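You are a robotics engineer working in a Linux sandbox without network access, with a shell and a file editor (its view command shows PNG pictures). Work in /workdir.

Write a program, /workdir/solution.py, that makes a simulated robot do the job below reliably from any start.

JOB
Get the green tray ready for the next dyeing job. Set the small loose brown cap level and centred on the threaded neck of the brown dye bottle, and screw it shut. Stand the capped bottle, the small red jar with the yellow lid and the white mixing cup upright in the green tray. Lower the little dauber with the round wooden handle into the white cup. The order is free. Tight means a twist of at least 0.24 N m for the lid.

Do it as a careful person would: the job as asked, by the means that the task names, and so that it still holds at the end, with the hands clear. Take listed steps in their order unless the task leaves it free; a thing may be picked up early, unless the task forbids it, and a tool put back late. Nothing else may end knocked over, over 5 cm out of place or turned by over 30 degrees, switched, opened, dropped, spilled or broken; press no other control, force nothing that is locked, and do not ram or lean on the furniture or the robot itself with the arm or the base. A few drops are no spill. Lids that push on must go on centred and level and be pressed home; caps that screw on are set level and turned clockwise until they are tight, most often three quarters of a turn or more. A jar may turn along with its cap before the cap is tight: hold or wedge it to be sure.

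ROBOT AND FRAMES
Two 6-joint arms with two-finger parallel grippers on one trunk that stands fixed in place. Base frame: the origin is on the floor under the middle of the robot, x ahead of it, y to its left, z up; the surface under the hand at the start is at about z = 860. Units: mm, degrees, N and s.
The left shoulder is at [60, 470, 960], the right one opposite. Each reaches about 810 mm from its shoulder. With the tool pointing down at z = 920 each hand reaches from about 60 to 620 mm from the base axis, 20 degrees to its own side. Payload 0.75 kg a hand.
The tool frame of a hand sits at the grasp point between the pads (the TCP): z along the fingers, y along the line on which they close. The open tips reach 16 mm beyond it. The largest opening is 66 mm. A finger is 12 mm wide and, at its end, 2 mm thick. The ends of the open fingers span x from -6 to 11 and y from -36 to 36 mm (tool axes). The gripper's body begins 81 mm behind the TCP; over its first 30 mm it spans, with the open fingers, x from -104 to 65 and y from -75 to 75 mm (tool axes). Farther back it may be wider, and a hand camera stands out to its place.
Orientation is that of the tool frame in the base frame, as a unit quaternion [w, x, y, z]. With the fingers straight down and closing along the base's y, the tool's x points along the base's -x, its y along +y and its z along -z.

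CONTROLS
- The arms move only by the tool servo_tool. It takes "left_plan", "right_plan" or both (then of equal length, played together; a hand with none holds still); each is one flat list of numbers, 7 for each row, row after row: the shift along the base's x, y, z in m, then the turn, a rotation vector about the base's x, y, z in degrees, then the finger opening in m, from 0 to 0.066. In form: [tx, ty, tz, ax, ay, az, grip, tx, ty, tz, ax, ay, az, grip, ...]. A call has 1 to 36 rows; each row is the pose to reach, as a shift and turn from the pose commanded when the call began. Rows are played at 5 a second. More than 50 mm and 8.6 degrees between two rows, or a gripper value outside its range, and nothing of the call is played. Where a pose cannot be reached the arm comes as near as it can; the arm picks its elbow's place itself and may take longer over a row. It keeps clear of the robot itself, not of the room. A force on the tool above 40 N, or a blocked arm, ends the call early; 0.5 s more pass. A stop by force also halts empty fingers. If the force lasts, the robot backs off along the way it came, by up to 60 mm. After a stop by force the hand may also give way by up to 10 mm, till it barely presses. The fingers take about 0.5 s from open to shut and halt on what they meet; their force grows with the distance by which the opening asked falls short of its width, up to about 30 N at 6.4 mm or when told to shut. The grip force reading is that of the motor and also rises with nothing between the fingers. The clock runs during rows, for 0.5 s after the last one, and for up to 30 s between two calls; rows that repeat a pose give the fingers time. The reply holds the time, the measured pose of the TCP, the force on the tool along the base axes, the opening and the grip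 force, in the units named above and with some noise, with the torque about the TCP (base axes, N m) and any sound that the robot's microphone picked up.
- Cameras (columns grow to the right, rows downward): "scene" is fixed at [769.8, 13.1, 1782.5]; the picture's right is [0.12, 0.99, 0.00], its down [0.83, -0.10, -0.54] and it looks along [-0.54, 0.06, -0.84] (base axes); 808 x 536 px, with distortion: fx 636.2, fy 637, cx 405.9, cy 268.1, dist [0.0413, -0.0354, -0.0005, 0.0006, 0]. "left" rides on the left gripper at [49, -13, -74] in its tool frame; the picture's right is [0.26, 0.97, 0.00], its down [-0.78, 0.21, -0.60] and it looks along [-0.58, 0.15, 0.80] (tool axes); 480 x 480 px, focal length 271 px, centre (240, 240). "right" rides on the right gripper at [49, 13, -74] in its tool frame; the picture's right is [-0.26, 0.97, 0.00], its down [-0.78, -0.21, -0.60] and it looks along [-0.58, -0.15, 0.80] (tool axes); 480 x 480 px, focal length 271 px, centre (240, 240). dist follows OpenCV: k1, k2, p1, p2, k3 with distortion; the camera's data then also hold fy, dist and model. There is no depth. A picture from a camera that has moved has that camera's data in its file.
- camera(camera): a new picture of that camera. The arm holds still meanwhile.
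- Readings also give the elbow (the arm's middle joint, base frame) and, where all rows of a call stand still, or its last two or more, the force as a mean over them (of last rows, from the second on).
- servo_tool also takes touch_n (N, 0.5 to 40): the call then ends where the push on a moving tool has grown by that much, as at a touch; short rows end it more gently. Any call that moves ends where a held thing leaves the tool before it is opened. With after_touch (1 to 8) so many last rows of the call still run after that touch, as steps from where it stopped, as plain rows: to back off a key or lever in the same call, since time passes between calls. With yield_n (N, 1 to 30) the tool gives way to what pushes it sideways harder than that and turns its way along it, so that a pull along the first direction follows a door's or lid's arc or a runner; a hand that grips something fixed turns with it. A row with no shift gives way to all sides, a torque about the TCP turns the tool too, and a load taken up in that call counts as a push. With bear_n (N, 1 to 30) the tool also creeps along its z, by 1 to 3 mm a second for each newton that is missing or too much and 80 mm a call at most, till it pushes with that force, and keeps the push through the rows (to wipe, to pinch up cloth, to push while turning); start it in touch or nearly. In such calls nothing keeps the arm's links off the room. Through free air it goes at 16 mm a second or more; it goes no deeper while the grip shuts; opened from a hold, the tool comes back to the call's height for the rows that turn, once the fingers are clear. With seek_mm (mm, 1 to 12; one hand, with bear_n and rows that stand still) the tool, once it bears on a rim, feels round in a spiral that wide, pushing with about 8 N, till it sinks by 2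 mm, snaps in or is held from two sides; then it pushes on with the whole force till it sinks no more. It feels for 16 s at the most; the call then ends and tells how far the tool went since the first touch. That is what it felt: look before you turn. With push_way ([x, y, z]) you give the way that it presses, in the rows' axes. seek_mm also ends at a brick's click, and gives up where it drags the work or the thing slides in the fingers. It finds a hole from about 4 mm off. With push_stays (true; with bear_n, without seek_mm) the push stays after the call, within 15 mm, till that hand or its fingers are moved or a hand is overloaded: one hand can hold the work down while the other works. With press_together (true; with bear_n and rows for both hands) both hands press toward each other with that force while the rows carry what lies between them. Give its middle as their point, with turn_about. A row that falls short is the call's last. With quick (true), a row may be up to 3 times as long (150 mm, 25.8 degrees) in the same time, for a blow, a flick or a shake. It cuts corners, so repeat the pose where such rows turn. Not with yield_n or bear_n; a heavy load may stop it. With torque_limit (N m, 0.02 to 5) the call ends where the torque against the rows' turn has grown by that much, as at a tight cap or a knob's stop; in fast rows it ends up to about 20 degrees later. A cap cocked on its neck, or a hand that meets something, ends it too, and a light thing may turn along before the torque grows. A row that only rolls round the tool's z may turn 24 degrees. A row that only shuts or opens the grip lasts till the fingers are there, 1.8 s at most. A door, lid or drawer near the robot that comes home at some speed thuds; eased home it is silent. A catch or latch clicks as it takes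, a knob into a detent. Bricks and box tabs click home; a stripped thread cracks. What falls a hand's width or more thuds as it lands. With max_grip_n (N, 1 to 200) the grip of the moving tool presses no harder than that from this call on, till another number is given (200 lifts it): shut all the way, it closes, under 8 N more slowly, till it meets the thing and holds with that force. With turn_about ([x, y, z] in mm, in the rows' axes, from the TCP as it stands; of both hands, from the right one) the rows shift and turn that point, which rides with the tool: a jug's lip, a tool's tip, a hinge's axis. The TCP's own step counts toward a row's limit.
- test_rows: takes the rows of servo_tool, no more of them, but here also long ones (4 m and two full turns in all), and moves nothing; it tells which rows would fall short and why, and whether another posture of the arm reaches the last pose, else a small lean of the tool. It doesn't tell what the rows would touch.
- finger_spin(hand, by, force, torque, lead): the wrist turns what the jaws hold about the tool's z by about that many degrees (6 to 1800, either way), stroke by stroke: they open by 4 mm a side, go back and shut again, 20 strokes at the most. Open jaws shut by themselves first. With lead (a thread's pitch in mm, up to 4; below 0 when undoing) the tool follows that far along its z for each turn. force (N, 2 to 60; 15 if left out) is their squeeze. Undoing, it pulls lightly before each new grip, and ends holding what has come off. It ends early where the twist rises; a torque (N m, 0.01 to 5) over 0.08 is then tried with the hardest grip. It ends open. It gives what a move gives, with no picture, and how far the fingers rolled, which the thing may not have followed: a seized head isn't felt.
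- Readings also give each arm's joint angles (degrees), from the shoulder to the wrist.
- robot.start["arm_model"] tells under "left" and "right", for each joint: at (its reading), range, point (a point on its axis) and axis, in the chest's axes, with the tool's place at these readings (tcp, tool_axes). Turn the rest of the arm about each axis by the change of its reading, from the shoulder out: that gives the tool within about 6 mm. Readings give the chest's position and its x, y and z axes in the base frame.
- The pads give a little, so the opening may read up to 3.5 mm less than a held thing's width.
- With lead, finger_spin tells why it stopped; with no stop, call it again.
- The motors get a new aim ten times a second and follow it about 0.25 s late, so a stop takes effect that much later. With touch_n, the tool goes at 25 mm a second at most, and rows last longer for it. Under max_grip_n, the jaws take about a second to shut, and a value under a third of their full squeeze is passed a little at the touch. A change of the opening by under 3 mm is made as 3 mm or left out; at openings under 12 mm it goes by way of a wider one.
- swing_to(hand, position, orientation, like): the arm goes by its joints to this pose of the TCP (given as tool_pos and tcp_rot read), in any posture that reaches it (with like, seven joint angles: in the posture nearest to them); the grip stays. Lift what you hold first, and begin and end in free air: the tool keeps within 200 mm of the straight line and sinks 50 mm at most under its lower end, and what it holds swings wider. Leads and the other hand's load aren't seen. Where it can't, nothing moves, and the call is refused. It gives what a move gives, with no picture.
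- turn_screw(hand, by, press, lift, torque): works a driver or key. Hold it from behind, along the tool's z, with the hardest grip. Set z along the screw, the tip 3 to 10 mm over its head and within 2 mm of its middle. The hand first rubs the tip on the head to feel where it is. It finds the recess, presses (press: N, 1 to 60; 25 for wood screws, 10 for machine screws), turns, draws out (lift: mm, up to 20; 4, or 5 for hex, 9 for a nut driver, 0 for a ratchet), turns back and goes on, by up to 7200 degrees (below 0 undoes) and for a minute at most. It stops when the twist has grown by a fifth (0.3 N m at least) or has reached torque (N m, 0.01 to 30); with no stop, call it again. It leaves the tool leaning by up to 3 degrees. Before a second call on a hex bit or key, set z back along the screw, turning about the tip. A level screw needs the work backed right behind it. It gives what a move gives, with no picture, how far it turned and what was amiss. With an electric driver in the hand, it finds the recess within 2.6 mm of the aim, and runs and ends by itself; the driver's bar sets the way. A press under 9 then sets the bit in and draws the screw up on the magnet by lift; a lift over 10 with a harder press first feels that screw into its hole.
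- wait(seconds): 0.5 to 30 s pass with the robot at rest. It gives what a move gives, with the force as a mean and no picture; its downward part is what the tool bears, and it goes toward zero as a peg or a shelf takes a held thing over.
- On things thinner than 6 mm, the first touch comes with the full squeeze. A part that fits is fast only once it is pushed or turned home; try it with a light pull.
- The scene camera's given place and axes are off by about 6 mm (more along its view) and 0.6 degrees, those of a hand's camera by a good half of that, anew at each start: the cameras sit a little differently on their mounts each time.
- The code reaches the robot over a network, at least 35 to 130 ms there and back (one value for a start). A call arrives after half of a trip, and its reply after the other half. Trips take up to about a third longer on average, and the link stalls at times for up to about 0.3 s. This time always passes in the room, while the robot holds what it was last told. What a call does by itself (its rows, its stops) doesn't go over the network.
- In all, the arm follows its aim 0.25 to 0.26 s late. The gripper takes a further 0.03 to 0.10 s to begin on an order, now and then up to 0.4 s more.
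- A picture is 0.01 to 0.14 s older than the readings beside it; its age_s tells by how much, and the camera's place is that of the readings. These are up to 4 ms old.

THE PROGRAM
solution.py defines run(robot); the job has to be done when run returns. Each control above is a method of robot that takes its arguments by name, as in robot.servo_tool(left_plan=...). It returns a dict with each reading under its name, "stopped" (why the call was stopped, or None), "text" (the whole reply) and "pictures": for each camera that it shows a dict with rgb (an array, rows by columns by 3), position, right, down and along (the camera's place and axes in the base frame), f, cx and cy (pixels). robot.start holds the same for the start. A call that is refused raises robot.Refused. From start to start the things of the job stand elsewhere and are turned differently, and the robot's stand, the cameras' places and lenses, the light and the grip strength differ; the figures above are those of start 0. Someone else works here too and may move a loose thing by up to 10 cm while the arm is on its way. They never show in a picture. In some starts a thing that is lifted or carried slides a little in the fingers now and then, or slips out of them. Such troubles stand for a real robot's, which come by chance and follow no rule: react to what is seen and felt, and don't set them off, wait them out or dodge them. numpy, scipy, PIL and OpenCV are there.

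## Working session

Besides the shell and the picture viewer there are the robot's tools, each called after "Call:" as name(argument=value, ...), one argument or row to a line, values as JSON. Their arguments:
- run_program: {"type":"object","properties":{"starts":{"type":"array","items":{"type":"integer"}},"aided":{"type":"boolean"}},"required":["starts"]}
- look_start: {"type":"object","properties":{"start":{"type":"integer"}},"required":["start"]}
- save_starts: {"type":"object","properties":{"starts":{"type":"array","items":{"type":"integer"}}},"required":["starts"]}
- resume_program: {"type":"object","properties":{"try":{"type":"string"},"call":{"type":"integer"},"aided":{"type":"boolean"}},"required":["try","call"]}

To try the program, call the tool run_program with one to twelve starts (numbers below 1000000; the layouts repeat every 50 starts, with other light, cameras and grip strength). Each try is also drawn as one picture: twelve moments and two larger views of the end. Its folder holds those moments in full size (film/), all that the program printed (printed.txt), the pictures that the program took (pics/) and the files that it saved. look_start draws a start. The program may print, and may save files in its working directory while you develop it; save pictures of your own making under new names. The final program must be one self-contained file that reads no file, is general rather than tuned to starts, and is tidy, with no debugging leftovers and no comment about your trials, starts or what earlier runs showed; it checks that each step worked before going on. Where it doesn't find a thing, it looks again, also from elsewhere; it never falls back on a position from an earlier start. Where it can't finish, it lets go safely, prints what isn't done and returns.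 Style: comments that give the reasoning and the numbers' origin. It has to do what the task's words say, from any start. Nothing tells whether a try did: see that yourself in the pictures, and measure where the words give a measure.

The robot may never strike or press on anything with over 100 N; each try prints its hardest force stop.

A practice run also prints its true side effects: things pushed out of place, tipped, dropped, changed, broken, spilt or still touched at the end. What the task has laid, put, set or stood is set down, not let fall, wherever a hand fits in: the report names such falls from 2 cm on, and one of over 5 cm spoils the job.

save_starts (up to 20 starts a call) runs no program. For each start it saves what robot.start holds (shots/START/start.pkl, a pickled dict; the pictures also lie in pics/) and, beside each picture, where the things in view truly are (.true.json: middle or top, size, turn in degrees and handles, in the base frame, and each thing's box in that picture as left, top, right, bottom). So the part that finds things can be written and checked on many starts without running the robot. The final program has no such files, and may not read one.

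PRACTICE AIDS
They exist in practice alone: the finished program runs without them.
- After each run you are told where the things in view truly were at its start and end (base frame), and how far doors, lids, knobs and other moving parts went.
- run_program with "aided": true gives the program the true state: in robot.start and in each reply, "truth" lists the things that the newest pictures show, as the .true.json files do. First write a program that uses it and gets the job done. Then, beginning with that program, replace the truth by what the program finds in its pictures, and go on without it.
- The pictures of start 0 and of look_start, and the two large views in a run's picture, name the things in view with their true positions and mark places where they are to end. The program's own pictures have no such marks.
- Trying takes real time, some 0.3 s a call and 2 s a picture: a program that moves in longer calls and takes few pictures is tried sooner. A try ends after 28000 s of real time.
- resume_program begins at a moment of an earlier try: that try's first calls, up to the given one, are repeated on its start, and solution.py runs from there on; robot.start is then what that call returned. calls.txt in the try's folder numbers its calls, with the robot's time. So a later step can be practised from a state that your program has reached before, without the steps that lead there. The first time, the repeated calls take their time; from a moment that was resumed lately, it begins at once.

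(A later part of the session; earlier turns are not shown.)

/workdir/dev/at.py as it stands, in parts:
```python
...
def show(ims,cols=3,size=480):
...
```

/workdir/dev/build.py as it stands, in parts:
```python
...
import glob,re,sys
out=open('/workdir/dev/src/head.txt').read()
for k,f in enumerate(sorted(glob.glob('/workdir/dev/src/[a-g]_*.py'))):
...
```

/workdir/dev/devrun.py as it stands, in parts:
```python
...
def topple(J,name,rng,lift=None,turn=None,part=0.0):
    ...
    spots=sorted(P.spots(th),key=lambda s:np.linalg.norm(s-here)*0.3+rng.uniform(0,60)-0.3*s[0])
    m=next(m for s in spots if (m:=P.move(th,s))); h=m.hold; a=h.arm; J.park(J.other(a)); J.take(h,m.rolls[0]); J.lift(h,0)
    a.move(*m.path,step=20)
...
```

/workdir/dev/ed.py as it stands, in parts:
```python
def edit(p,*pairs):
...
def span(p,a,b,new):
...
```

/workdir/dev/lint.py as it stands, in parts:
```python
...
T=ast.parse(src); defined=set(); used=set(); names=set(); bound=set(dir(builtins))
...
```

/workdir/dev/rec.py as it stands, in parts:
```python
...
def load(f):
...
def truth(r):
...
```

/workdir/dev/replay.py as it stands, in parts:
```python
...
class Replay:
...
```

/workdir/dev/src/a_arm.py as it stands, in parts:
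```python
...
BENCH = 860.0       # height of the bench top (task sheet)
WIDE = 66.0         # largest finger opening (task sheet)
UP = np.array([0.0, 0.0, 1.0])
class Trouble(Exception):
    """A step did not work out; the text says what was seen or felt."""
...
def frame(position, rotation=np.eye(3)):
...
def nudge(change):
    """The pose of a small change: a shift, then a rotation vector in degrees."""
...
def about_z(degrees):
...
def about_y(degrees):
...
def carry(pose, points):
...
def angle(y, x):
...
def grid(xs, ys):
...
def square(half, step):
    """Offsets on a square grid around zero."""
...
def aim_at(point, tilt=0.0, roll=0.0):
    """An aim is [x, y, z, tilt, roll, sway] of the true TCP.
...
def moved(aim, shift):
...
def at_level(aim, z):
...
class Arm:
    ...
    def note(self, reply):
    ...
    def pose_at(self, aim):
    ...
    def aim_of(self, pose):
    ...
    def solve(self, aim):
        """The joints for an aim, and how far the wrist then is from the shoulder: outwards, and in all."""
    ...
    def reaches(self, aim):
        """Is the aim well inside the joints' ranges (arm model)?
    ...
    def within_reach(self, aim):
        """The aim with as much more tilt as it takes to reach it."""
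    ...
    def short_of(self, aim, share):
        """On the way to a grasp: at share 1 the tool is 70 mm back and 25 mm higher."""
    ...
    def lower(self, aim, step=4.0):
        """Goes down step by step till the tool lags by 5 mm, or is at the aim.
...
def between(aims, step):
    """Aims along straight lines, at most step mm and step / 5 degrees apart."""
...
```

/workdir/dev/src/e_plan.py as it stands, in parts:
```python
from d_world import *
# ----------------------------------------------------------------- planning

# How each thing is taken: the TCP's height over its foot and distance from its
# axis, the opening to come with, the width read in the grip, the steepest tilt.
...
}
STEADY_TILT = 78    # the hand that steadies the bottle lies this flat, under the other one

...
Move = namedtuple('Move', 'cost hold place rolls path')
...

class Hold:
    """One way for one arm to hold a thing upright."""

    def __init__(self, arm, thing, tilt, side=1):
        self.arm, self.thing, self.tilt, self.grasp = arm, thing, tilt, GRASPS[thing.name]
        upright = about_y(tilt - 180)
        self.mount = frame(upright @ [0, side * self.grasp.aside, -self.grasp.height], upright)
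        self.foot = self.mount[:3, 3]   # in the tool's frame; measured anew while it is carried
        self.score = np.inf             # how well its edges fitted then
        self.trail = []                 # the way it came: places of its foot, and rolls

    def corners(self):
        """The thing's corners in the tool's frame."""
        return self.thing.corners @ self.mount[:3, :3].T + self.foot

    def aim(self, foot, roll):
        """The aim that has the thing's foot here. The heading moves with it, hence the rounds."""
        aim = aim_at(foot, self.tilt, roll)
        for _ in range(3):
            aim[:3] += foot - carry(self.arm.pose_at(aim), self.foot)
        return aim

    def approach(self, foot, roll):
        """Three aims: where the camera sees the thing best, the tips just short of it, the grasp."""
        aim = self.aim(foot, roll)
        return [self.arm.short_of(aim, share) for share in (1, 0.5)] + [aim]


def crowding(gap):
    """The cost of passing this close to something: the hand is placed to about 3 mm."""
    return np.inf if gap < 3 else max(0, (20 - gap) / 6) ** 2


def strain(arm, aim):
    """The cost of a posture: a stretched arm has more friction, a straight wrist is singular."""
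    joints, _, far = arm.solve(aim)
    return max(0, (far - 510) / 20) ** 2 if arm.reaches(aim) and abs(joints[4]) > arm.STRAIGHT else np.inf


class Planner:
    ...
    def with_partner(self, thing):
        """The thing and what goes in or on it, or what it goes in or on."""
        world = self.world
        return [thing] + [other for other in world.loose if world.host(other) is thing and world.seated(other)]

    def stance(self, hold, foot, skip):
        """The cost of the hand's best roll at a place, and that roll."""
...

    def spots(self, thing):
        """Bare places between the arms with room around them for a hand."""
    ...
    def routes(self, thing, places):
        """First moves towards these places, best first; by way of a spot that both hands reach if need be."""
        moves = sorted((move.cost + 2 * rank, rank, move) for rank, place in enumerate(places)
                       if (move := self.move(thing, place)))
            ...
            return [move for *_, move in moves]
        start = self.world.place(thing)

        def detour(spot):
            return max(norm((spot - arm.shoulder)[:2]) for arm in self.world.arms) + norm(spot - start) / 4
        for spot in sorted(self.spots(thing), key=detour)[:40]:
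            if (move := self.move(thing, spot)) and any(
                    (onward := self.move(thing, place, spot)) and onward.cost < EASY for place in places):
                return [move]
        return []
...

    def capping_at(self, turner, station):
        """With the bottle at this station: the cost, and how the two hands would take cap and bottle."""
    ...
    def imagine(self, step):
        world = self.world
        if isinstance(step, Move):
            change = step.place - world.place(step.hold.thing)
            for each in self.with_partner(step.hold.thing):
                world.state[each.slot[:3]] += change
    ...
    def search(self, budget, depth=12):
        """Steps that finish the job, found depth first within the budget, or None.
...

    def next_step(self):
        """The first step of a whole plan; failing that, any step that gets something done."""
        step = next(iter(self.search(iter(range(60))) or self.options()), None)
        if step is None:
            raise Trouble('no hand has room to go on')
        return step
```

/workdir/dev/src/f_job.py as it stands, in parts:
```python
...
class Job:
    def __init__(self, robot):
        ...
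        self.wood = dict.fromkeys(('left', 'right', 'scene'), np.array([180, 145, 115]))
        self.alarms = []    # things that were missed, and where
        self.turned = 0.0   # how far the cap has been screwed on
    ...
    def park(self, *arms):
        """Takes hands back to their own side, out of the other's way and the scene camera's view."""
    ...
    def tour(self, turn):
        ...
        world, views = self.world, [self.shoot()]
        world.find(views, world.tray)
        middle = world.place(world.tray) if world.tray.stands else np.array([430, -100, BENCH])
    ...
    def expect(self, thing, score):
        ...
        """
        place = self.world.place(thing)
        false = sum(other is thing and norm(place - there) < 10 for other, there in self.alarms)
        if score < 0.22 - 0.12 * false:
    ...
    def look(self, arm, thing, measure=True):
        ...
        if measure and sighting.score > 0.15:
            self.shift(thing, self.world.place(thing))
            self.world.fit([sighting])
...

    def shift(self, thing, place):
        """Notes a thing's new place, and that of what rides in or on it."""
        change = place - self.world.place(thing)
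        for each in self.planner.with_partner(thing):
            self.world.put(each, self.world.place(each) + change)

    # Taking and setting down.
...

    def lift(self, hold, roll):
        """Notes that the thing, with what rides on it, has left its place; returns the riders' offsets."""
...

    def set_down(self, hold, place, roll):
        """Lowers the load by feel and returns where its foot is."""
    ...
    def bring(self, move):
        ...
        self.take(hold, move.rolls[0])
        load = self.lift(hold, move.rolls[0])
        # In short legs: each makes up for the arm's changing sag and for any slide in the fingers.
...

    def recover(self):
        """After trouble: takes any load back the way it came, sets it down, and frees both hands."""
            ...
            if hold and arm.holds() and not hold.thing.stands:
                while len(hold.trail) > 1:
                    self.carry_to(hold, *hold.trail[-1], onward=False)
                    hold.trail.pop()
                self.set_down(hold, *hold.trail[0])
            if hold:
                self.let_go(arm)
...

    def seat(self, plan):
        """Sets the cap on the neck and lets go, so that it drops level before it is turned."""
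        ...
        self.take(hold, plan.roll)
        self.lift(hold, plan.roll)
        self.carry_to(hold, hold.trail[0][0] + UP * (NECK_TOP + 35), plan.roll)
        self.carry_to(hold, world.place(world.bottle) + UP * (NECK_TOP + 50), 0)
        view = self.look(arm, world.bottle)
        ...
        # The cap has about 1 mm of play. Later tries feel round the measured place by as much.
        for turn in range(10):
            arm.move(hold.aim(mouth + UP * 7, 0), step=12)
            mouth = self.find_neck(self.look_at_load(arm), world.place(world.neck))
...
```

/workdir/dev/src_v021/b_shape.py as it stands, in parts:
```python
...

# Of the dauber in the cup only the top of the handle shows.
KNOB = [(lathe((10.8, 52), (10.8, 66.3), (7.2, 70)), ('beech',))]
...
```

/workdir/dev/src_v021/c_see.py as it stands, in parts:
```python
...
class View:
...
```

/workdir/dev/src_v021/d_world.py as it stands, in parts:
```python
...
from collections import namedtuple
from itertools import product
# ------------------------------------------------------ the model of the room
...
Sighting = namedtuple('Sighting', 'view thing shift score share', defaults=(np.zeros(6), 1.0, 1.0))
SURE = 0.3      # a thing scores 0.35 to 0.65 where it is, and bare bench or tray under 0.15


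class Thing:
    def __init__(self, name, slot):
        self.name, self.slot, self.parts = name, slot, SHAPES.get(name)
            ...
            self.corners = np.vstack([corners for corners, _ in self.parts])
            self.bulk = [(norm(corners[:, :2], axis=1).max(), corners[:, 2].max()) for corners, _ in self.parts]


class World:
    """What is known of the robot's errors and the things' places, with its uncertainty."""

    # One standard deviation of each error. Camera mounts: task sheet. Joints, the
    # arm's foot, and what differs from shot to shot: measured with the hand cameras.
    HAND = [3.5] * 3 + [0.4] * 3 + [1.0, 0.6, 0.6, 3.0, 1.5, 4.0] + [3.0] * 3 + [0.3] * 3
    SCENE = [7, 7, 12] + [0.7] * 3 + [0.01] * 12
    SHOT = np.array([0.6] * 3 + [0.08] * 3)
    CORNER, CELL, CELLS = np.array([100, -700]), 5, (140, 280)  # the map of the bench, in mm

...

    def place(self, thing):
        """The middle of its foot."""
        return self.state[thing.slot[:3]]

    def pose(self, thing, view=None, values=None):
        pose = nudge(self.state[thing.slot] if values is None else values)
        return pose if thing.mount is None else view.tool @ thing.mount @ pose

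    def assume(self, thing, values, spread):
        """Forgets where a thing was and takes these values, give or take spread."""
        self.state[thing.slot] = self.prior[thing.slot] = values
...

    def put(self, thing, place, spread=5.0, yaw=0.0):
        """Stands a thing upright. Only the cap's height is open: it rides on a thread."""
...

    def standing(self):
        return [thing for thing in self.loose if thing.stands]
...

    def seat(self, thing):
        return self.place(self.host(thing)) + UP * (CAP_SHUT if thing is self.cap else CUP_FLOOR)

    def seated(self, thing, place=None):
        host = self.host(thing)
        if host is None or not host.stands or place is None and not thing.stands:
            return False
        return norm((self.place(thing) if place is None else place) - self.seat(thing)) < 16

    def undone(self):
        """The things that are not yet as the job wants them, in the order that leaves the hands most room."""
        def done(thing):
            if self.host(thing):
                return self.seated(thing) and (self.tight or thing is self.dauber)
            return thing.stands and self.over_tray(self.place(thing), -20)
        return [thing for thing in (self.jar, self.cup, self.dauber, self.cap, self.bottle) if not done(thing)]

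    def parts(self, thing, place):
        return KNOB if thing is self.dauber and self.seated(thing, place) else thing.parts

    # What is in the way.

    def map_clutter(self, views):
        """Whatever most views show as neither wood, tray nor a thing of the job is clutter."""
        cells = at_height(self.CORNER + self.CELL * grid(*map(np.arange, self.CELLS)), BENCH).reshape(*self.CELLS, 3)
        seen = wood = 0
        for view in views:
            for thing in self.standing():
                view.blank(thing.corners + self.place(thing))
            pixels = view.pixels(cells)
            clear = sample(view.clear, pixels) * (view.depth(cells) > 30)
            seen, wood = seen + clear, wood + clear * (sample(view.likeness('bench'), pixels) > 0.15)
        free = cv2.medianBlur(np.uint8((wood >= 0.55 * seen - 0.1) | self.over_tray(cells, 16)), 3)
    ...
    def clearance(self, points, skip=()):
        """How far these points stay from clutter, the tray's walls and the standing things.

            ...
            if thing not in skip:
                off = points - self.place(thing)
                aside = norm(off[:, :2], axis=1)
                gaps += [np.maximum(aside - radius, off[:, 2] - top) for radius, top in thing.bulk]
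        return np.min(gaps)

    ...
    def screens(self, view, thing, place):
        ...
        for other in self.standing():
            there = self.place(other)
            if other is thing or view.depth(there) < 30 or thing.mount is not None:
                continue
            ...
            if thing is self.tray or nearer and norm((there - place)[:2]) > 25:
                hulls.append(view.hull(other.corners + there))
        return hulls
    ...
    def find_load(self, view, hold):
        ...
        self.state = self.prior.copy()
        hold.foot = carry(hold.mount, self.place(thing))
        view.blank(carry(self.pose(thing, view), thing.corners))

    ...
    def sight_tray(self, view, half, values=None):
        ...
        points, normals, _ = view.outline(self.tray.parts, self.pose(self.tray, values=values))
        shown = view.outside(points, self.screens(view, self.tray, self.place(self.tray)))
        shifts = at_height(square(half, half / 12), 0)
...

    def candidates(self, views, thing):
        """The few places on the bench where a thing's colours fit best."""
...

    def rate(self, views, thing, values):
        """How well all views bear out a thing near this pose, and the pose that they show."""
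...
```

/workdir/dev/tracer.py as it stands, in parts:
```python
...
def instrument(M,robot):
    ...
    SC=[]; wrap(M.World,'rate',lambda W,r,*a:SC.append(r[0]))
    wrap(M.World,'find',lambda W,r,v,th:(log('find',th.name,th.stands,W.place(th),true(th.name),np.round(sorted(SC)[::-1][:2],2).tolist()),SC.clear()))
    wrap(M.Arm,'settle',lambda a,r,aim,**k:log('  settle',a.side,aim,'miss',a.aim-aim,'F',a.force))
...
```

Call:
run_program(
  starts=[1,5,7],
  aided=true,
)

```text
start 1: the program ran to its end; ended at 126 s after 45 calls; force stops 0; side effects: none; picture: runs/022_start1/film.png
truly, at the start (base frame, mm): leather dye bottle middle [264.0, 148.0, 924.0], turned -73.0 degrees; finished work tray top [405.0, -152.0, 863.0], turned 90.0 degrees; shoe cream jar middle [507.0, 176.0, 890.0], turned -56.0 degrees; mixing cup middle [281.0, -352.0, 898.0], turned -135.0 degrees; polish dauber middle [244.0, -115.0, 895.0], turned 128.0 degrees; finished work tray middle [405.0, -152.0, 872.0], turned 90.0 degrees; polish tin middle [520.0, -307.0, 872.0], turned -25.0 degrees; polish tin middle [520.0, -222.0, 872.0], turned -61.0 degrees; lid middle [260.0, -52.0, 868.0], turned 90.0 degrees; dusty shoe middle [551.0, 620.0, 902.0], turned -86.0 degrees
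truly, at the end (base frame, mm): leather dye bottle middle [264.0, 148.0, 924.0], turned -73.0 degrees; finished work tray top [405.0, -152.0, 863.0], turned 90.0 degrees; shoe cream jar middle [507.0, 176.0, 890.0], turned -56.0 degrees; mixing cup middle [281.0, -352.0, 898.0], turned -135.0 degrees; polish dauber middle [238.0, -19.0, 895.0], turned 129.0 degrees; finished work tray middle [405.0, -152.0, 872.0], turned 90.0 degrees; open polish tin middle [530.0, -22.0, 867.0], turned -90.0 degrees; polish tin middle [520.0, -222.0, 872.0], turned -61.0 degrees; lid middle [547.0, 60.0, 868.0], turned 63.0 degrees; polish tin middle [520.0, -307.0, 872.0], turned -25.0 degrees; brush drawer middle [385.0, -403.0, 740.0], slid to 0.0 (shut 0.0, open 336.0); button pack middle [670.0, -82.0, 863.0], turned -91.0 degrees; button pack middle [670.0, -177.0, 863.0], turned -93.0 degrees
truly, parts that move: brush drawer slides from 0 (shut) to 336 (open) mm: 0 at the start, 0 to 0 on the way, 0 at the end; polish drawer slides from 0 (shut) to 336 (open) mm: 0 at the start, 0 to 0 on the way, 0 at the end; sealer timer dial turns from 0 (shut) to 180 (open) degrees: 0 at the start, 0 to 0 on the way, 0 at the end
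the dauber is not seen where it should be

start 5: the program ran to its end; ended at 272 s after 114 calls; force stops 0; side effects: dye cup tipped; polish dauber was dropped, not set down; cream jar was dropped, not set down; shoe cream jar was let fall 5 cm into its place; mixing cup was let fall 4 cm into its place; picture: runs/022_start5/film.png
truly, at the start (base frame, mm): leather dye bottle middle [364.0, 177.0, 924.0], turned -110.0 degrees; finished work tray top [505.0, -37.0, 863.0], turned 90.0 degrees; shoe cream jar middle [444.0, 291.0, 890.0], turned -3.0 degrees; mixing cup middle [350.0, -210.0, 898.0], turned -146.0 degrees; polish dauber middle [340.0, 3.0, 895.0], turned 29.0 degrees; lid middle [360.0, 63.0, 868.0], turned 90.0 degrees; finished work tray middle [505.0, -37.0, 872.0], turned 90.0 degrees; polish tin middle [620.0, -107.0, 872.0], turned -61.0 degrees
truly, at the end (base frame, mm): leather dye bottle middle [364.0, 177.0, 924.0], turned -110.0 degrees; finished work tray top [505.0, -37.0, 863.0], turned 90.0 degrees; shoe cream jar middle [525.0, 262.0, 890.0], turned -32.0 degrees; mixing cup middle [420.0, -279.0, 892.0], turned 167.0 degrees; polish dauber middle [405.0, 157.0, 875.0], turned -17.0 degrees
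truly, parts that move: polish drawer slides from 0 (shut) to 336 (open) mm: 0 at the start, 0 to 0 on the way, 0 at the end; brush drawer slides from 0 (shut) to 336 (open) mm: 0 at the start, 0 to 0 on the way, 0 at the end; dye drawer slides from 0 (shut) to 336 (open) mm: 0 at the start, 0 to 0 on the way, 0 at the end; heel tip drawer slides from 0 (shut) to 336 (open) mm: 0 at the start, 0 to 0 on the way, 0 at the end; sealer timer dial turns from 0 (shut) to 180 (open) degrees: 0 at the start, 0 to 0 on the way, 0 at the end

start 7: the program ran to its end; ended at 268 s after 111 calls; force stops 0; side effects: dye cup tipped; cream jar tipped; shoe cream jar was let fall 4 cm into its place; picture: runs/022_start7/film.png
truly, at the start (base frame, mm): leather dye bottle middle [310.0, 148.0, 924.0], turned 47.0 degrees; finished work tray top [455.0, -48.0, 863.0], turned 90.0 degrees; shoe cream jar middle [370.0, 237.0, 890.0], turned 139.0 degrees; mixing cup middle [429.0, -241.0, 898.0], turned -67.0 degrees; polish dauber middle [300.0, -25.0, 895.0], turned -98.0 degrees; lid middle [310.0, 52.0, 868.0], turned 90.0 degrees; finished work tray middle [455.0, -48.0, 872.0], turned 90.0 degrees; open polish tin middle [580.0, 82.0, 867.0], turned -90.0 degrees; polish tin middle [570.0, -118.0, 872.0], turned -61.0 degrees; polish tin middle [570.0, -203.0, 872.0], turned -25.0 degrees; brush drawer middle [435.0, -253.0, 740.0], slid to 0.0 (shut 0.0, open 336.0); polish drawer middle [435.0, 216.0, 740.0], slid to 0.0 (shut 0.0, open 336.0)
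truly, at the end (base frame, mm): leather dye bottle middle [310.0, 148.0, 924.0], turned 47.0 degrees; finished work tray top [455.0, -48.0, 863.0], turned 90.0 degrees; shoe cream jar middle [482.0, 307.0, 885.0], turned -114.0 degrees; mixing cup middle [352.0, -455.0, 892.0], turned -75.0 degrees; polish dauber middle [348.0, -55.0, 875.0], turned -81.0 degrees
truly, parts that move: brush drawer slides from 0 (shut) to 336 (open) mm: 0 at the start, 0 to 0 on the way, 0 at the end; polish drawer slides from 0 (shut) to 336 (open) mm: 0 at the start, 0 to 0 on the way, 0 at the end; sealer timer dial turns from 0 (shut) to 180 (open) degrees: 0 at the start, 0 to 0 on the way, 0 at the end; dye drawer slides from 0 (shut) to 336 (open) mm: 0 at the start, 0 to 0 on the way, 0 at the end
```

```bash
cd /workdir/dev; grep -h TOPPLED ../runs/022_*/log.txt; ./py - <<'EOF'
from at import *
ims=[]
for s in (5,7):
    L=load(f'/workdir/runs/022_start{s}/log.pkl'); C=[(i,r) for i,(n,k,r) in enumerate(L) if n=='camera'][-11:]
    print([(t['name'][-6:],t['centre'],t.get('tilt')) for t in {t['name']+str(t.get('centre')):t for i,r in C for t in r['truth']}.values() if t['name'] in NAMES and 'centre' in t])
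    ims+=[list(C[k][1]['pictures'].values())[0]['rgb'] for k in (1,2,6)]
show(ims,3)
EOF
```

```text
[40] TOPPLED cap []
[41] TOPPLED cap []
[59] TOPPLED dauber [([405.0, 157.0, 875.0], 98)]
[76] TOPPLED cup [([420.0, -279.0, 892.0], 84)]
[91] TOPPLED jar [([525.0, 262.0, 890.0], 0)]
[42] TOPPLED cap []
[57] TOPPLED dauber [([348.0, -55.0, 875.0], 98)]
[72] TOPPLED cup [([352.0, -455.0, 892.0], 84)]
[88] TOPPLED jar [([482.0, 307.0, 885.0], 90)]
[('bottle', [364.0, 177.0, 924.0], 0), ('am jar', [525.0, 262.0, 890.0], 0), ('ng cup', [420.0, -279.0, 892.0], 84), ('dauber', [405.0, 157.0, 875.0], 98), ('lid', [408.0, 10.0, 868.0], 0), ('k tray', [505.0, -37.0, 872.0], 0)]
[('bottle', [310.0, 148.0, 924.0], 0), ('am jar', [482.0, 307.0, 885.0], 90), ('ng cup', [352.0, -455.0, 892.0], 84), ('dauber', [348.0, -55.0, 875.0], 98), ('lid', [528.0, 91.0, 875.0], 90), ('k tray', [455.0, -48.0, 872.0], 0)]
```

View /workdir/dev/v.png

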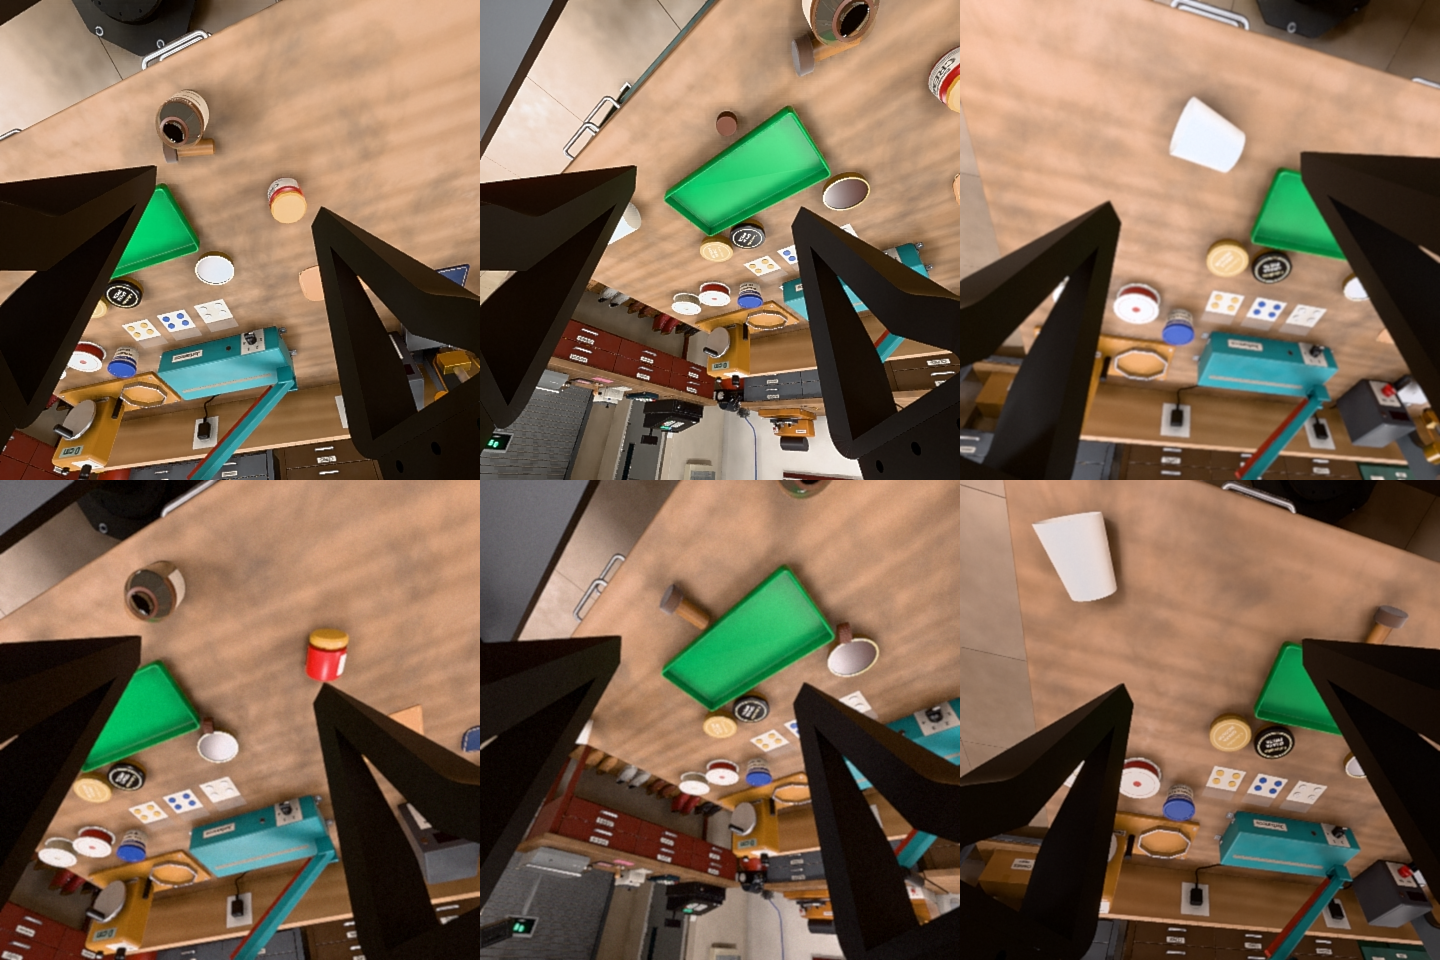

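```bash
cd /workdir/dev; sed -i 's/\.stands\b/.rests/g; s/\bstanding()/resting()/g; s/def standing(/def resting(/' src/*.py tracer.py t22.py; cat > /tmp/e.py <<'EOF'
from ed import *
B='src/b_shape.py'
edit(B,("""# Of the dauber in the cup only""","""# How far from upright a thing's axis is when it has fallen over; cup and dauber taper.
LEANS = {'cup': [84], 'jar': [90], 'bottle': [90], 'dauber': [98], 'cap': [90]}

# Of the dauber in the cup only"""))
D='src/d_world.py'
edit(D,("""class Thing:
""",'''def lies(place):
    """A place is the middle of a thing's foot, followed by a rotation vector if it has fallen over."""
    return norm(place[3:5]) > 45


class Thing:
'''),
("""corners[:, 2].max()) for corners, _ in self.parts]

""",'''corners[:, 2].max()) for corners, _ in self.parts]

    def laid(self, point, lean, yaw):
        """Its place when it rests with its middle over a point of the floor, its top leaning towards yaw."""
        if not lean:
            return np.r_[point, 0, 0, yaw]
        turn = about_z(yaw) @ [0, lean, 0]
        corners = carry(nudge(np.r_[0, 0, 0, turn]), self.corners)
        low, high = corners.min(0), corners.max(0)
        return np.r_[point - [*(low + high)[:2] / 2, low[2]], turn]

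'''),
('''    def place(self, thing):
        """The middle of its foot."""
        return self.state[thing.slot[:3]]
''','''    def place(self, thing):
        values = self.state[thing.slot]
        return values if lies(values) else values[:3]

    def foot(self, thing):
        return self.state[thing.slot[:3]]

    def corners(self, thing, view=None):
        return carry(self.pose(thing, view), thing.corners)
'''))
span(D,"    def put(","    def resting(",'''    def put(self, thing, place, spread=5.0):
        """Notes where a thing rests. Height and lean are certain unless it has fallen or rides on the thread."""
        rise, lean = 3 * (lies(place) or place[2] > BENCH + 100), 5 * lies(place)
        self.assume(thing, np.r_[place, 0, 0, 0][:6], [spread, spread, rise, lean, lean, spread / 2 * (thing is self.tray)])
        thing.rests, thing.mount = True, None

''')
span(D,"    def seat(","    def parts(",'''    def seat(self, thing):
        host = self.host(thing)
        return np.r_[carry(self.pose(host), UP * (CAP_SHUT if thing is self.cap else CUP_FLOOR)), self.place(host)[3:]]

    def seated(self, thing, place=None):
        host = self.host(thing)
        if host is None or not host.rests or place is None and not thing.rests:
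            return False
        return norm((self.place(thing) if place is None else place)[:3] - self.seat(thing)[:3]) < 30

    def fallen(self):
        return [thing for thing in self.resting() if lies(self.place(thing)) and not self.seated(thing)]

    def berths(self):
        """Three places along the tray, from right to left; they leave room for the fingers."""
        pose = self.pose(self.tray)
        return [carry(pose, np.array([0, np.sign(pose[1, 1]) * along, TRAY_FLOOR])) for along in (-76, 2, 80)]

    def undone(self):
        """The things that are not yet as the job wants them, in the order that leaves the hands most room.

        While one is still outside, the others count only in a berth: elsewhere they would bar its way.
        """
        vessels = [self.jar, self.cup, self.bottle]
        done = [thing for thing in vessels
                if thing.rests and not lies(self.place(thing)) and self.over_tray(self.foot(thing), -18)]
        if done != vessels:
            done = [thing for thing in done if norm(self.berths() - self.foot(thing), axis=1).min() < 20]
        done += [thing for thing in [self.dauber] + [self.cap] * self.tight if self.seated(thing)]
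        return [thing for thing in (self.jar, self.cup, self.dauber, self.cap, self.bottle) if thing not in done]

''')
edit(D,("view.blank(thing.corners + self.place(thing))","view.blank(self.corners(thing))"),
("tray's walls and the standing things","tray's walls and the resting things"),
("""                off = points - self.place(thing)
                aside = norm(off[:, :2], axis=1)
                gaps += [np.maximum(aside - radius, off[:, 2] - top) for radius, top in thing.bulk]
""","""                off = carry(inv(self.pose(thing)), points)
                aside, along = norm(off[:, :2], axis=1), off[:, 2]
                gaps += [np.maximum(aside - radius, abs(along - top / 2) - top / 2) for radius, top in thing.bulk]
"""),
("            there = self.place(other)\n","            there = self.foot(other)\n"),
("hulls.append(view.hull(other.corners + there))","hulls.append(view.hull(self.corners(other)))"),
("hold.foot = carry(hold.mount, self.place(thing))","hold.foot = carry(hold.mount, self.foot(thing))"),
("view.blank(carry(self.pose(thing, view), thing.corners))","view.blank(self.corners(thing, view))"),
("self.screens(view, self.tray, self.place(self.tray))","self.screens(view, self.tray, self.foot(self.tray))"))
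span(D,"    def candidates(","    def rate(",'''    def candidates(self, views, thing, lean, yaws):
        """The few points of the bench where a thing's colours fit best, each with its yaw."""
        step = 14 if thing is self.tray else 6
        tile = at_height(square(7 * step, step), 0)
        points, scores = [np.zeros((1, 3))], [[-1.0]]
        for centre in grid(np.arange(160, 720, 15 * step), np.arange(-540, 600, 15 * step)):
            near = [view for view in views if view.depth(np.r_[centre, BENCH + 130]) > 20
                    and np.all(abs(view.pixels(np.r_[centre, BENCH + 30]) - view.centre) < view.centre + 150)]
            for yaw in yaws if near else []:
                pose = nudge(thing.laid(np.r_[centre, BENCH], lean, yaw))
                score, share = np.transpose([view.colour_score(thing.parts, pose, tile) for view in near], (1, 0, 2))
                points.append(tile + [*centre, yaw])
                scores.append(np.sum(score * share ** 2, 0) / (np.sum(share ** 2, 0) + 0.5))
        points, scores, found = np.vstack(points), np.concatenate(scores), []
        for _ in range(5):
            *point, yaw = points[np.argmax(scores)]
            scores[norm(points[:, :2] - point, axis=1) < 25] = -1
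            found.append((np.r_[point, BENCH], yaw))
        return found

    def find_tray(self, views):
        self.choose(self.tray, [self.rate(views, self.tray, self.tray.laid(point, 0, yaw))
                                for point, yaw in self.candidates(views, self.tray, 0, range(-90, 90, 10))], 20)

    def find(self, views, thing):
        """Searches the whole bench and the thing's seat; edges decide among the candidates.

        Unless it is plainly seen upright, it is also sought lying in any direction.
        """
        places = [self.on_floor(point) for point, _ in self.candidates(views, thing, 0, [0])
                  if all(norm((point - self.foot(other))[:2]) > 30 for other in self.resting())]
        if self.host(thing) and self.host(thing).rests:
            # The dauber may stand anywhere on the cup's floor.
            places += [np.r_[self.seat(thing), 0, 0, 0][:6] + [*aside, 0, 0, 0, 0]
                       for aside in square(12 * (thing is self.dauber), 12)]
        options = [self.rate(views, thing, np.r_[place, 0, 0, 0][:6]) for place in places]
        if all(score < PLAIN for score, _ in options):
            options += [self.rate(views, thing, thing.laid(self.on_floor(point), lean, yaw + more))
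                        for lean in LEANS[thing.name]
                        for point, yaw in self.candidates(views, thing, lean, range(0, 360, 30))
                        for more in (-20, -10, 0, 10, 20)]
        self.choose(thing, options, 10)

    def choose(self, thing, options, spread):
        score, values = max(options, key=lambda option: option[0])
        thing.rests = False
        if score > SURE:
            self.put(thing, values, spread)

''')
edit(D,("""SURE = 0.3      # a thing scores 0.35 to 0.65 where it is, and bare bench or tray under 0.15
""","""# A thing scores 0.35 to 0.65 where it is, a look-alike up to about 0.3, bare bench or tray under 0.15.
SURE, PLAIN = 0.3, 0.42
"""))

P='src/e_plan.py'
span(P,"# How each thing is taken","STEADY_TILT",'''# How each thing is taken: the TCP's height over its foot, its distance from the
# axis and how far it stops short of it, the opening to come with, the width read
# in the grip, and the angles between tool and axis that will do. The cup is wider
# than the hand opens, so its wall is pinched. The cap is taken high, so that the
# finger tips end above its rim.
Grasp = namedtuple('Grasp', 'height aside short opening width tilts')
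GRASPS = {
    'cap': Grasp(19, 0, 0, 46, 28.5, range(0, 31, 6)),
    'dauber': Grasp(63, 0, 0, 32, 20, range(0, 37, 6)),
    'cup': Grasp(62, 33, 0, 22, 3.5, range(0, 49, 6)),
    'jar': Grasp(33, 0, 0, WIDE, 49.5, range(0, 61, 6)),
    'bottle': Grasp(70, 0, 0, WIDE, 48, range(0, 61, 6)),
}
# A fallen thing is taken across its axis; the cup also by its narrow end, to turn it round.
FALLEN_GRASPS = {
    'cap': [Grasp(11, 0, 11, 40, 28.5, range(45, 136, 15))],
    'dauber': [Grasp(48, 0, 8, 34, 20, range(60, 133, 6))],
    'cup': [GRASPS['cup']._replace(tilts=(42, 48)), Grasp(14, 0, 0, WIDE, 56, range(72, 121, 12))],
    'jar': [GRASPS['jar']._replace(tilts=range(48, 133, 6))],
    'bottle': [GRASPS['bottle']._replace(tilts=range(48, 133, 6))],
}
''')
span(P,"class Hold:","def crowding",'''class Hold:
    """One way for one arm to hold a thing."""

    def __init__(self, arm, thing, tilt, side=1, grasp=None):
        self.arm, self.thing, self.tilt = arm, thing, tilt
        self.grasp = grasp = grasp or GRASPS[thing.name]
        upright = about_y(tilt - 180)
        self.mount = frame(upright @ [0, side * grasp.aside, -grasp.height] + grasp.short * UP, upright)
        self.foot = self.mount[:3, 3]   # in the tool's frame; measured anew while it is carried
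        self.score = np.inf             # how well its edges fitted then
        self.trail = []                 # the aims by which it came

    def corners(self):
        """The thing's corners in the tool's frame."""
        return self.thing.corners @ self.mount[:3, :3].T + self.foot

    def rolls(self, place):
        """A tilted hand can't roll: its fingers would close askew. Round a lying thing it can, a little."""
        if lies(place):
            return range(-24, 25, 12)
        return range(-90, 91, 15) if self.tilt == 0 else [0]

    def aim(self, place, roll):
        """The aim that has the thing at this place."""
        if lies(place):
            spin = about_z(roll + angle(-place[3], place[4]))   # at roll 0 the hand is on top
            return self.arm.aim_of(nudge(place) @ frame(np.zeros(3), spin) @ inv(self.mount))
        aim = aim_at(place, self.tilt, roll)
        for _ in range(3):  # the heading moves with the aim
            aim[:3] += place - carry(self.arm.pose_at(aim), self.foot)
        return aim

    def approach(self, place, roll):
        """Three aims: where the camera sees the thing best, the tips just short of it, the grasp."""
        aim = self.aim(place, roll)
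        return [self.arm.short_of(aim, share) for share in (1, 0.5)] + [aim]


''')
span(P,"    def stance(","    def spots(",'''    def stance(self, hold, place, skip):
        """The cost of the hand's best roll at a place, and that roll."""
        arm, points, options = hold.arm, hand(hold.grasp.opening), []
        for roll in sorted(hold.rolls(place), key=abs):
            aim = hold.aim(place, roll)
            cost = strain(arm, aim) + abs(roll) / 60
            if carry(arm.pose_at(aim), points)[:, 2].min() < BENCH:
                cost = np.inf
            if cost < min(options, default=[np.inf])[0]:
                cost += crowding(min(self.world.clearance(carry(arm.pose_at(aim), points), skip)
                                     for aim in hold.approach(place, roll)))
            options.append((cost, roll))
        return min(options)

    def path(self, hold, start, end, skip):
        """The lowest way to carry the thing clear of everything, straight or by one bend."""
        def bent(aim):
            return arm.reaches(aim) and arm.solve(aim)[0][4] > arm.STRAIGHT

        def clear(aim):
            placed = carry(arm.pose_at(aim), points)
            return bent(aim) and placed[:, 2].min() > BENCH + 10 and self.world.clearance(placed, skip) > 16
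        arm = hold.arm
        points = np.vstack([hand(hold.grasp.width), hold.corners()[::3]])
        across = np.cross(UP, (end - start)[:3]) / max(norm((end - start)[:2]), 1)
        for lift in (12, 27, 42, 48, 60, 78, 90, 99, 114, 132, 156):
            ends = [at_level(aim, max(start[2], end[2]) + lift) for aim in (start, end)]
            if not all(map(bent, [start, end, *ends])):
                return None
            for bend in (0, 50, -50, 100, -100, 150, -150):
                path = [ends[0], moved((ends[0] + ends[1]) / 2, bend * across), ends[1]]
                if path[1][0] > self.world.front + 45 and all(map(clear, path[:1] + between(path, 15))):
                    return path
        return None

    def grips(self, thing, place):
        """All ways to take a thing at a place: the cost, the hold and the roll."""
        grasps = FALLEN_GRASPS[thing.name] if lies(place) else [GRASPS[thing.name]]
        holds = [Hold(arm, thing, tilt, side, grasp) for arm, grasp in product(self.world.arms, grasps)
                 for tilt, side in product(grasp.tilts, (1, -1) if grasp.aside else [1])]
        stances = [self.stance(hold, place, self.with_partner(thing)) for hold in holds]
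        return [(cost, hold, roll) for hold, (cost, roll) in zip(holds, stances) if cost < np.inf]

    def move(self, thing, place, start=None, grips=None):
        """The best way for one hand to take a thing to a place, or None."""
        world, skip, options = self.world, self.with_partner(thing), []
        start = world.place(thing) if start is None else start
        entered = [world.host(thing)] if world.seated(thing, place) else []
        for taking, hold, roll in self.grips(thing, start) if grips is None else grips:
            leaving, last = self.stance(hold, place, skip + entered)
            # Best is a tool that points down: along an upright thing, across a lying one.
            slant = abs(hold.tilt - norm(place[3:])) / 12
            options.append(Move(taking + leaving + slant, hold, place, (roll, last), None))
        for option in sorted(options, key=lambda option: option.cost):
            if option.cost < np.inf:
                ends = list(map(option.hold.aim, (start, place), option.rolls))
                if path := self.path(option.hold, *ends, skip):
                    return option._replace(cost=option.cost + (path[0] - ends[0])[2] / 20, path=path)
        return None

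''')
span(P,"        moves = sorted((move.cost + 2 * rank","        def detour",'''        start = self.world.place(thing)
        grips = self.grips(thing, start)
        moves = sorted((move.cost + 2 * rank, rank, move) for rank, place in enumerate(places)
                       if (move := self.move(thing, place, grips=grips)))
        if moves or not places:
            return [move for *_, move in moves]

''')
edit(P,("if (move := self.move(thing, spot)) and any(","if (move := self.move(thing, spot, grips=grips)) and any("))
span(P,"        world = self.world\n        pose = world.pose(world.tray)","    def capping_at",'''        places = [self.world.berths()[k] for k in {'cup': (0, 1, 2), 'jar': (1, 2, 0), 'bottle': (2, 1, 0)}[thing.name]]
        return [place for place in places
                if self.world.clearance(thing.corners + place, self.with_partner(thing)) > 6]

    def raising(self, thing):
        """A move that stands a fallen thing up, or lays it where that can be done; else None."""
        world, start = self.world, self.world.place(thing)
        grips = self.grips(thing, start)
        spots = sorted(self.spots(thing), key=lambda spot: norm(spot - start[:3]))[::3] if grips else []
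        moves = list(islice(filter(None, (self.move(thing, spot, grips=grips) for spot in spots)), 8))
        if moves:
            return min(moves, key=lambda move: move.cost)
        for spot, yaw in product(spots, range(0, 360, 45)):
            place = thing.laid(spot, LEANS[thing.name][0], yaw)
            corners = carry(nudge(place), thing.corners)
            # It is laid well back from the edge, since it may roll.
            if corners[:, 0].min() > world.front + 70 and world.clearance(corners, self.with_partner(thing)) > 30:
                steep = [cost for cost, hold, _ in self.grips(thing, place) if hold.tilt <= 60]
                if min(steep, default=np.inf) < 3 and (move := self.move(thing, place, grips=grips)):
                    return move
        return None

    def making_room(self, fallen):
        """A move that takes a neighbour away from a fallen thing, or None."""
        def distance(point):
            return norm((point - middle)[:2])
        world, middle = self.world, self.world.corners(fallen).mean(0)
        for thing in sorted(world.resting(), key=lambda thing: distance(world.foot(thing))):
            place = world.place(thing)
            if distance(world.foot(thing)) < 150 and not lies(place) and not world.seated(thing):
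                grips = self.grips(thing, place)
                for spot in sorted(self.spots(thing), key=lambda spot: norm(spot - place)):
                    if distance(spot) > 190 and (move := self.move(thing, spot, grips=grips)):
                        return move
        return None

''')
span(P,"    def next_step(",None,'''    def next_step(self):
        """First whatever has fallen; then the first step of a whole plan, or any step that gets something done."""
        if fallen := self.world.fallen():
            steps = filter(None, chain(map(self.raising, fallen), map(self.making_room, fallen)))
        else:
            steps = self.search(iter(range(60))) or self.options()
        for step in steps:
            return step
        raise Trouble('no hand has room to go on')
''')
edit(P,("from d_world import *\n","from d_world import *\nfrom itertools import chain, islice\n"))
edit('src/head.txt',("from itertools import product","from itertools import chain, islice, product"))
J='src/f_job.py'
edit(J,("world.find(views, world.tray)","world.find_tray(views)"),
("""        self.alarms = []    # things that were missed, and where""","""        self.alarms = []    # things that were missed, and where"""),
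("""        place = self.world.place(thing)
        false = sum""","""        place = self.world.foot(thing)
        false = sum"""),
("self.shift(thing, self.world.place(thing))","self.shift(thing, self.world.foot(thing))"),
('''    def shift(self, thing, place):
        """Notes a thing's new place, and that of what rides in or on it."""
        change = place - self.world.place(thing)
        for each in self.planner.with_partner(thing):
            self.world.put(each, self.world.place(each) + change)
''','''    def shift(self, thing, foot):
        """Notes a thing's new place, and that of what rides in or on it."""
        change = foot - self.world.foot(thing)
        for each in self.planner.with_partner(thing):
            self.world.put(each, moved(self.world.place(each), change))
'''))
span(J,"    def lift(","    def set_down(",'''    def lift(self, hold):
        """Notes that the thing, with what rides on it, has left its place; returns the riders' offsets."""
        world = self.world
        load = {each: world.foot(each) - world.foot(hold.thing) for each in self.planner.with_partner(hold.thing)}
        hold.trail = [hold.arm.aim]
        for each in load:
            each.rests = False
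        world.pick_up(hold)
        return load

    def carry_to(self, hold, foot, roll):
        """One leg of a carry. If the thing has slid down, the hand first rises to make up for it."""
        arm, aim = hold.arm, hold.arm.within_reach(hold.aim(foot, roll))
        if arm.aim[2] < aim[2] - 6:
            arm.move(arm.within_reach(at_level(arm.aim, aim[2])), step=12)
        arm.move(aim, step=20)
        hold.trail.append(aim)

''')
edit(J,("self.lift(hold, move.rolls[0])","self.lift(hold)"),
("""        self.lift(hold, plan.roll)
        self.carry_to(hold, hold.trail[0][0] + UP * (NECK_TOP + 35), plan.roll)
""","""        start = world.place(world.cap)
        self.lift(hold)
        self.carry_to(hold, start + UP * (NECK_TOP + 35), plan.roll)
"""),
("""                while len(hold.trail) > 1:
                    self.carry_to(hold, *hold.trail[-1], onward=False)
                    hold.trail.pop()
                self.set_down(hold, *hold.trail[0])
""","""                arm.move(*[arm.within_reach(at_level(aim, max(aim[2], arm.aim[2]))) for aim in hold.trail[::-1]],
                         step=15)
                arm.lower(moved(hold.trail[0], -12 * UP))
"""),
("""    def recover(self):""",'''    def turn_over(self, move):
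        """Takes a fallen thing, turns it in the air and sets it down by feel."""
        hold, arm = move.hold, move.hold.arm
        self.park(self.other(arm))
        self.take(hold, move.rolls[0])
        self.lift(hold)
        for aim in move.path:
            arm.move(aim, step=15)
            hold.trail.append(aim)
        self.feel_load(arm)
        arm.lower(moved(hold.aim(move.place, move.rolls[1]), -12 * UP))
        self.let_go(arm)

    def recover(self):'''),
("""            if isinstance(step, Move):
                self.bring(step)
""","""            if isinstance(step, Move) and step.hold.thing in self.world.fallen():
                self.turn_over(step)
                return      # only a survey can tell how it has come to rest
            if isinstance(step, Move):
                self.bring(step)
"""),("for turn in range(10):\n        try:","for turn in range(14):\n        try:"))
edit('devrun.py',("J.lift(h,0)","J.lift(h)"))
edit('tracer.py',("wrap(M.World,'find',lambda W,r,v,th:","wrap(M.World,'choose',lambda W,r,th,*a:"))
EOF
./py /tmp/e.py; ./py lint.py
cat > t23.py <<'EOF'
"""offline survey from the last 11 pictures (or those ending at a call) of a run, then the planner's step"""
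from at import *
import time
def survey(run,end=None):
    L=load(f'/workdir/runs/{run}/log.pkl'); r=Replay.__new__(Replay); r.start=L[0][2]; J=M.Job(r); W=J.world; end=end or len(L)-1
    s=max(i for i in range(end) if L[i][0]=='camera' and L[i][1]['camera']=='scene'); views=[]; T={}
    for i in range(1,end+1):
        n,k,x=L[i]
        if n!='camera':
            for a in J.arms: a.note(x)
        elif i>=s:
            r.camera=lambda camera:x; views.append(J.shoot(next((a for a in J.arms if a.side==k['camera']),None))); T.update(truth(x))
    J.park=lambda *a:0; J.tour=lambda t:views; oc=W.choose
    def choose(th,opts,sp):
        oc(th,opts,sp); up=sorted([o[0] for o in opts if not M.lies(o[1])])[::-1][:2]; ly=sorted([o[0] for o in opts if M.lies(o[1])])[::-1][:6:5]
        if th is not W.tray: print('  ',th.name,'up',np.round(up,2).tolist(),'lying',np.round(ly,2).tolist(),'%.0fs'%(time.time()-t))
    W.choose=choose; t=time.time()
    try: J.survey(0)
    except M.Trouble as tr: print(tr)
    for th in W.resting(): print('  ',th.name,M.carry(W.pose(th),M.UP*{'cup':37.5,'jar':30,'bottle':64,'dauber':35,'cap':8}[th.name]),T.get(th.name),W.place(th)[3:],M.norm(W.place(th)[3:]).round())
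    return J,views
if __name__=='__main__':
    for a in sys.argv[1:]:
        print(a); run,*e=a.split('@'); J,V=survey(run,*map(int,e)); P=J.planner
        for th in J.world.fallen():
            t=time.time(); m=P.raising(th) or P.making_room(th)
            print('  step',th.name,m and (m.hold.thing.name,m.hold.arm.side,m.hold.tilt,m.rolls,m.place,round(m.cost),m.path[0],m.hold.arm.solve(m.path[0])[0]),'%.0fs'%(time.time()-t))
EOF
./py t23.py 022_start5 > o1.txt 2>&1 & ./py t23.py 022_start7 021_start17@125 > o2.txt 2>&1; wait; cat o1.txt o2.txt | sed 's/array//g' | cut -c1-230
```

```text
attr? set() name? set()
unused set() long [696]
022_start5
   cup up [0.38, 0.3] lying [0.62, 0.31] 18s
   jar up [0.47, 0.28] lying [] 20s
   bottle up [0.4, 0.2] lying [0.21, 0.17] 45s
   dauber up [0.17, 0.09] lying [0.4, 0.19] 64s
   cap up [0.53, 0.15] lying [] 66s
   cup [ 422.9 -280.6  892.5] [ 420. -279.  892.] [ 80.6 -21.2  -0. ] 83.0
   jar [527.5 257.9 890. ] [525. 262. 890.] [] 0.0
   bottle [366.5 173.7 924. ] [364. 177. 924.] [] 0.0
   dauber [407.9 154.3 873.8] [405. 157. 875.] [-91.8  33.6   0. ] 98.0
   cap [411.1   6.1 868. ] [408.  10. 868.] [] 0.0
  step cup ('cup', 'right', 42, (0, 0), ([ 430., -260.,  860.]), 5, ([ 384.8, -295.7,  934. ,   30.9,  141.1,  -28.9]), ([  9.1,  -1.4, 127.6,  53.4,  48.8,  78.9])) 0s
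  step dauber ('bottle', 'left', 36, (0, 0), ([370., -60., 860.]), 6, ([366.5, 173.7, 990. ,  36. ,   0. ,   0. ]), ([-44. ,  -5.5, 117.6,   0. ,  31.9,   0. ])) 0s
022_start7
   cup up [0.23, 0.22] lying [0.63, 0.32] 18s
   jar up [0.3, 0.28] lying [0.49, 0.31] 35s
   bottle up [0.49, 0.17] lying [] 38s
   dauber up [0.14, 0.11] lying [0.44, 0.22] 57s
   cap up [0.19, 0.17] lying [0.28, 0.24] 74s
the cap is not found
   cup [ 351.9 -454.7  893.1] [ 352. -455.  892.] [ 29.8 -78.4   0. ] 84.0
   jar [481.4 306.3 885.7] [482. 307. 885.] [-34.  -83.4  -0. ] 90.0
   bottle [309.5 146.1 924. ] [310. 148. 924.] [] 0.0
   dauber [348.1 -56.6 875.1] [348. -55. 875.] [-10.9  94.7  -0. ] 95.0
  step cup ('cup', 'right', 42, (0, 0), ([ 395., -300.,  860.]), 7, ([ 340.9, -494.2,  964. ,   38.9,  160.3,  -16.8]), ([-24.5, -29.2, 146.7,  46.9,  40.6, 103.9])) 1s
  step jar None 0s
  step dauber ('dauber', 'right', 114, (0, 0), ([ 395.5, -280.5,  880.4,  -69.3,  -69.3,    0. ]), 5, ([358.4, -55.4, 929.5,  12.8,  46.1,  13.7]), ([ 60. ,  25.5,  81.3, -16.8,  62.9,  59.8])) 1s
021_start17@125
   cup up [0.54, 0.28] lying [] 7s
   jar up [0.5, 0.28] lying [] 9s
   bottle up [0.46, 0.14] lying [] 12s
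   dauber up [0.16, 0.15] lying [0.41, 0.19] 33s
   cap up [0.61, 0.19] lying [] 35s
   cup [431.9 -34.4 900.5] [434. -33. 902.] [] 0.0
   jar [431.3  49.7 893. ] [432.  51. 894.] [] 0.0
   bottle [378.3 239.2 924. ] [379. 241. 924.] [] 0.0
   dauber [299.2 -60.9 873.3] [301. -59. 875.] [ 96.7 -13.1   0. ] 98.0
   cap [286.  148.4 868. ] [287. 150. 868.] [] 0.0
  step dauber ('dauber', 'right', 96, (0, 0), ([ 375.5, -180.5,  880.4,  -69.3,  -69.3,    0. ]), 1, ([297.4, -73.9, 893.7,   1.5, 156.8,  -0.6]), ([ 58.8,  24.6,  87.8,   0.7,  66.1, 156.2])) 1s
```

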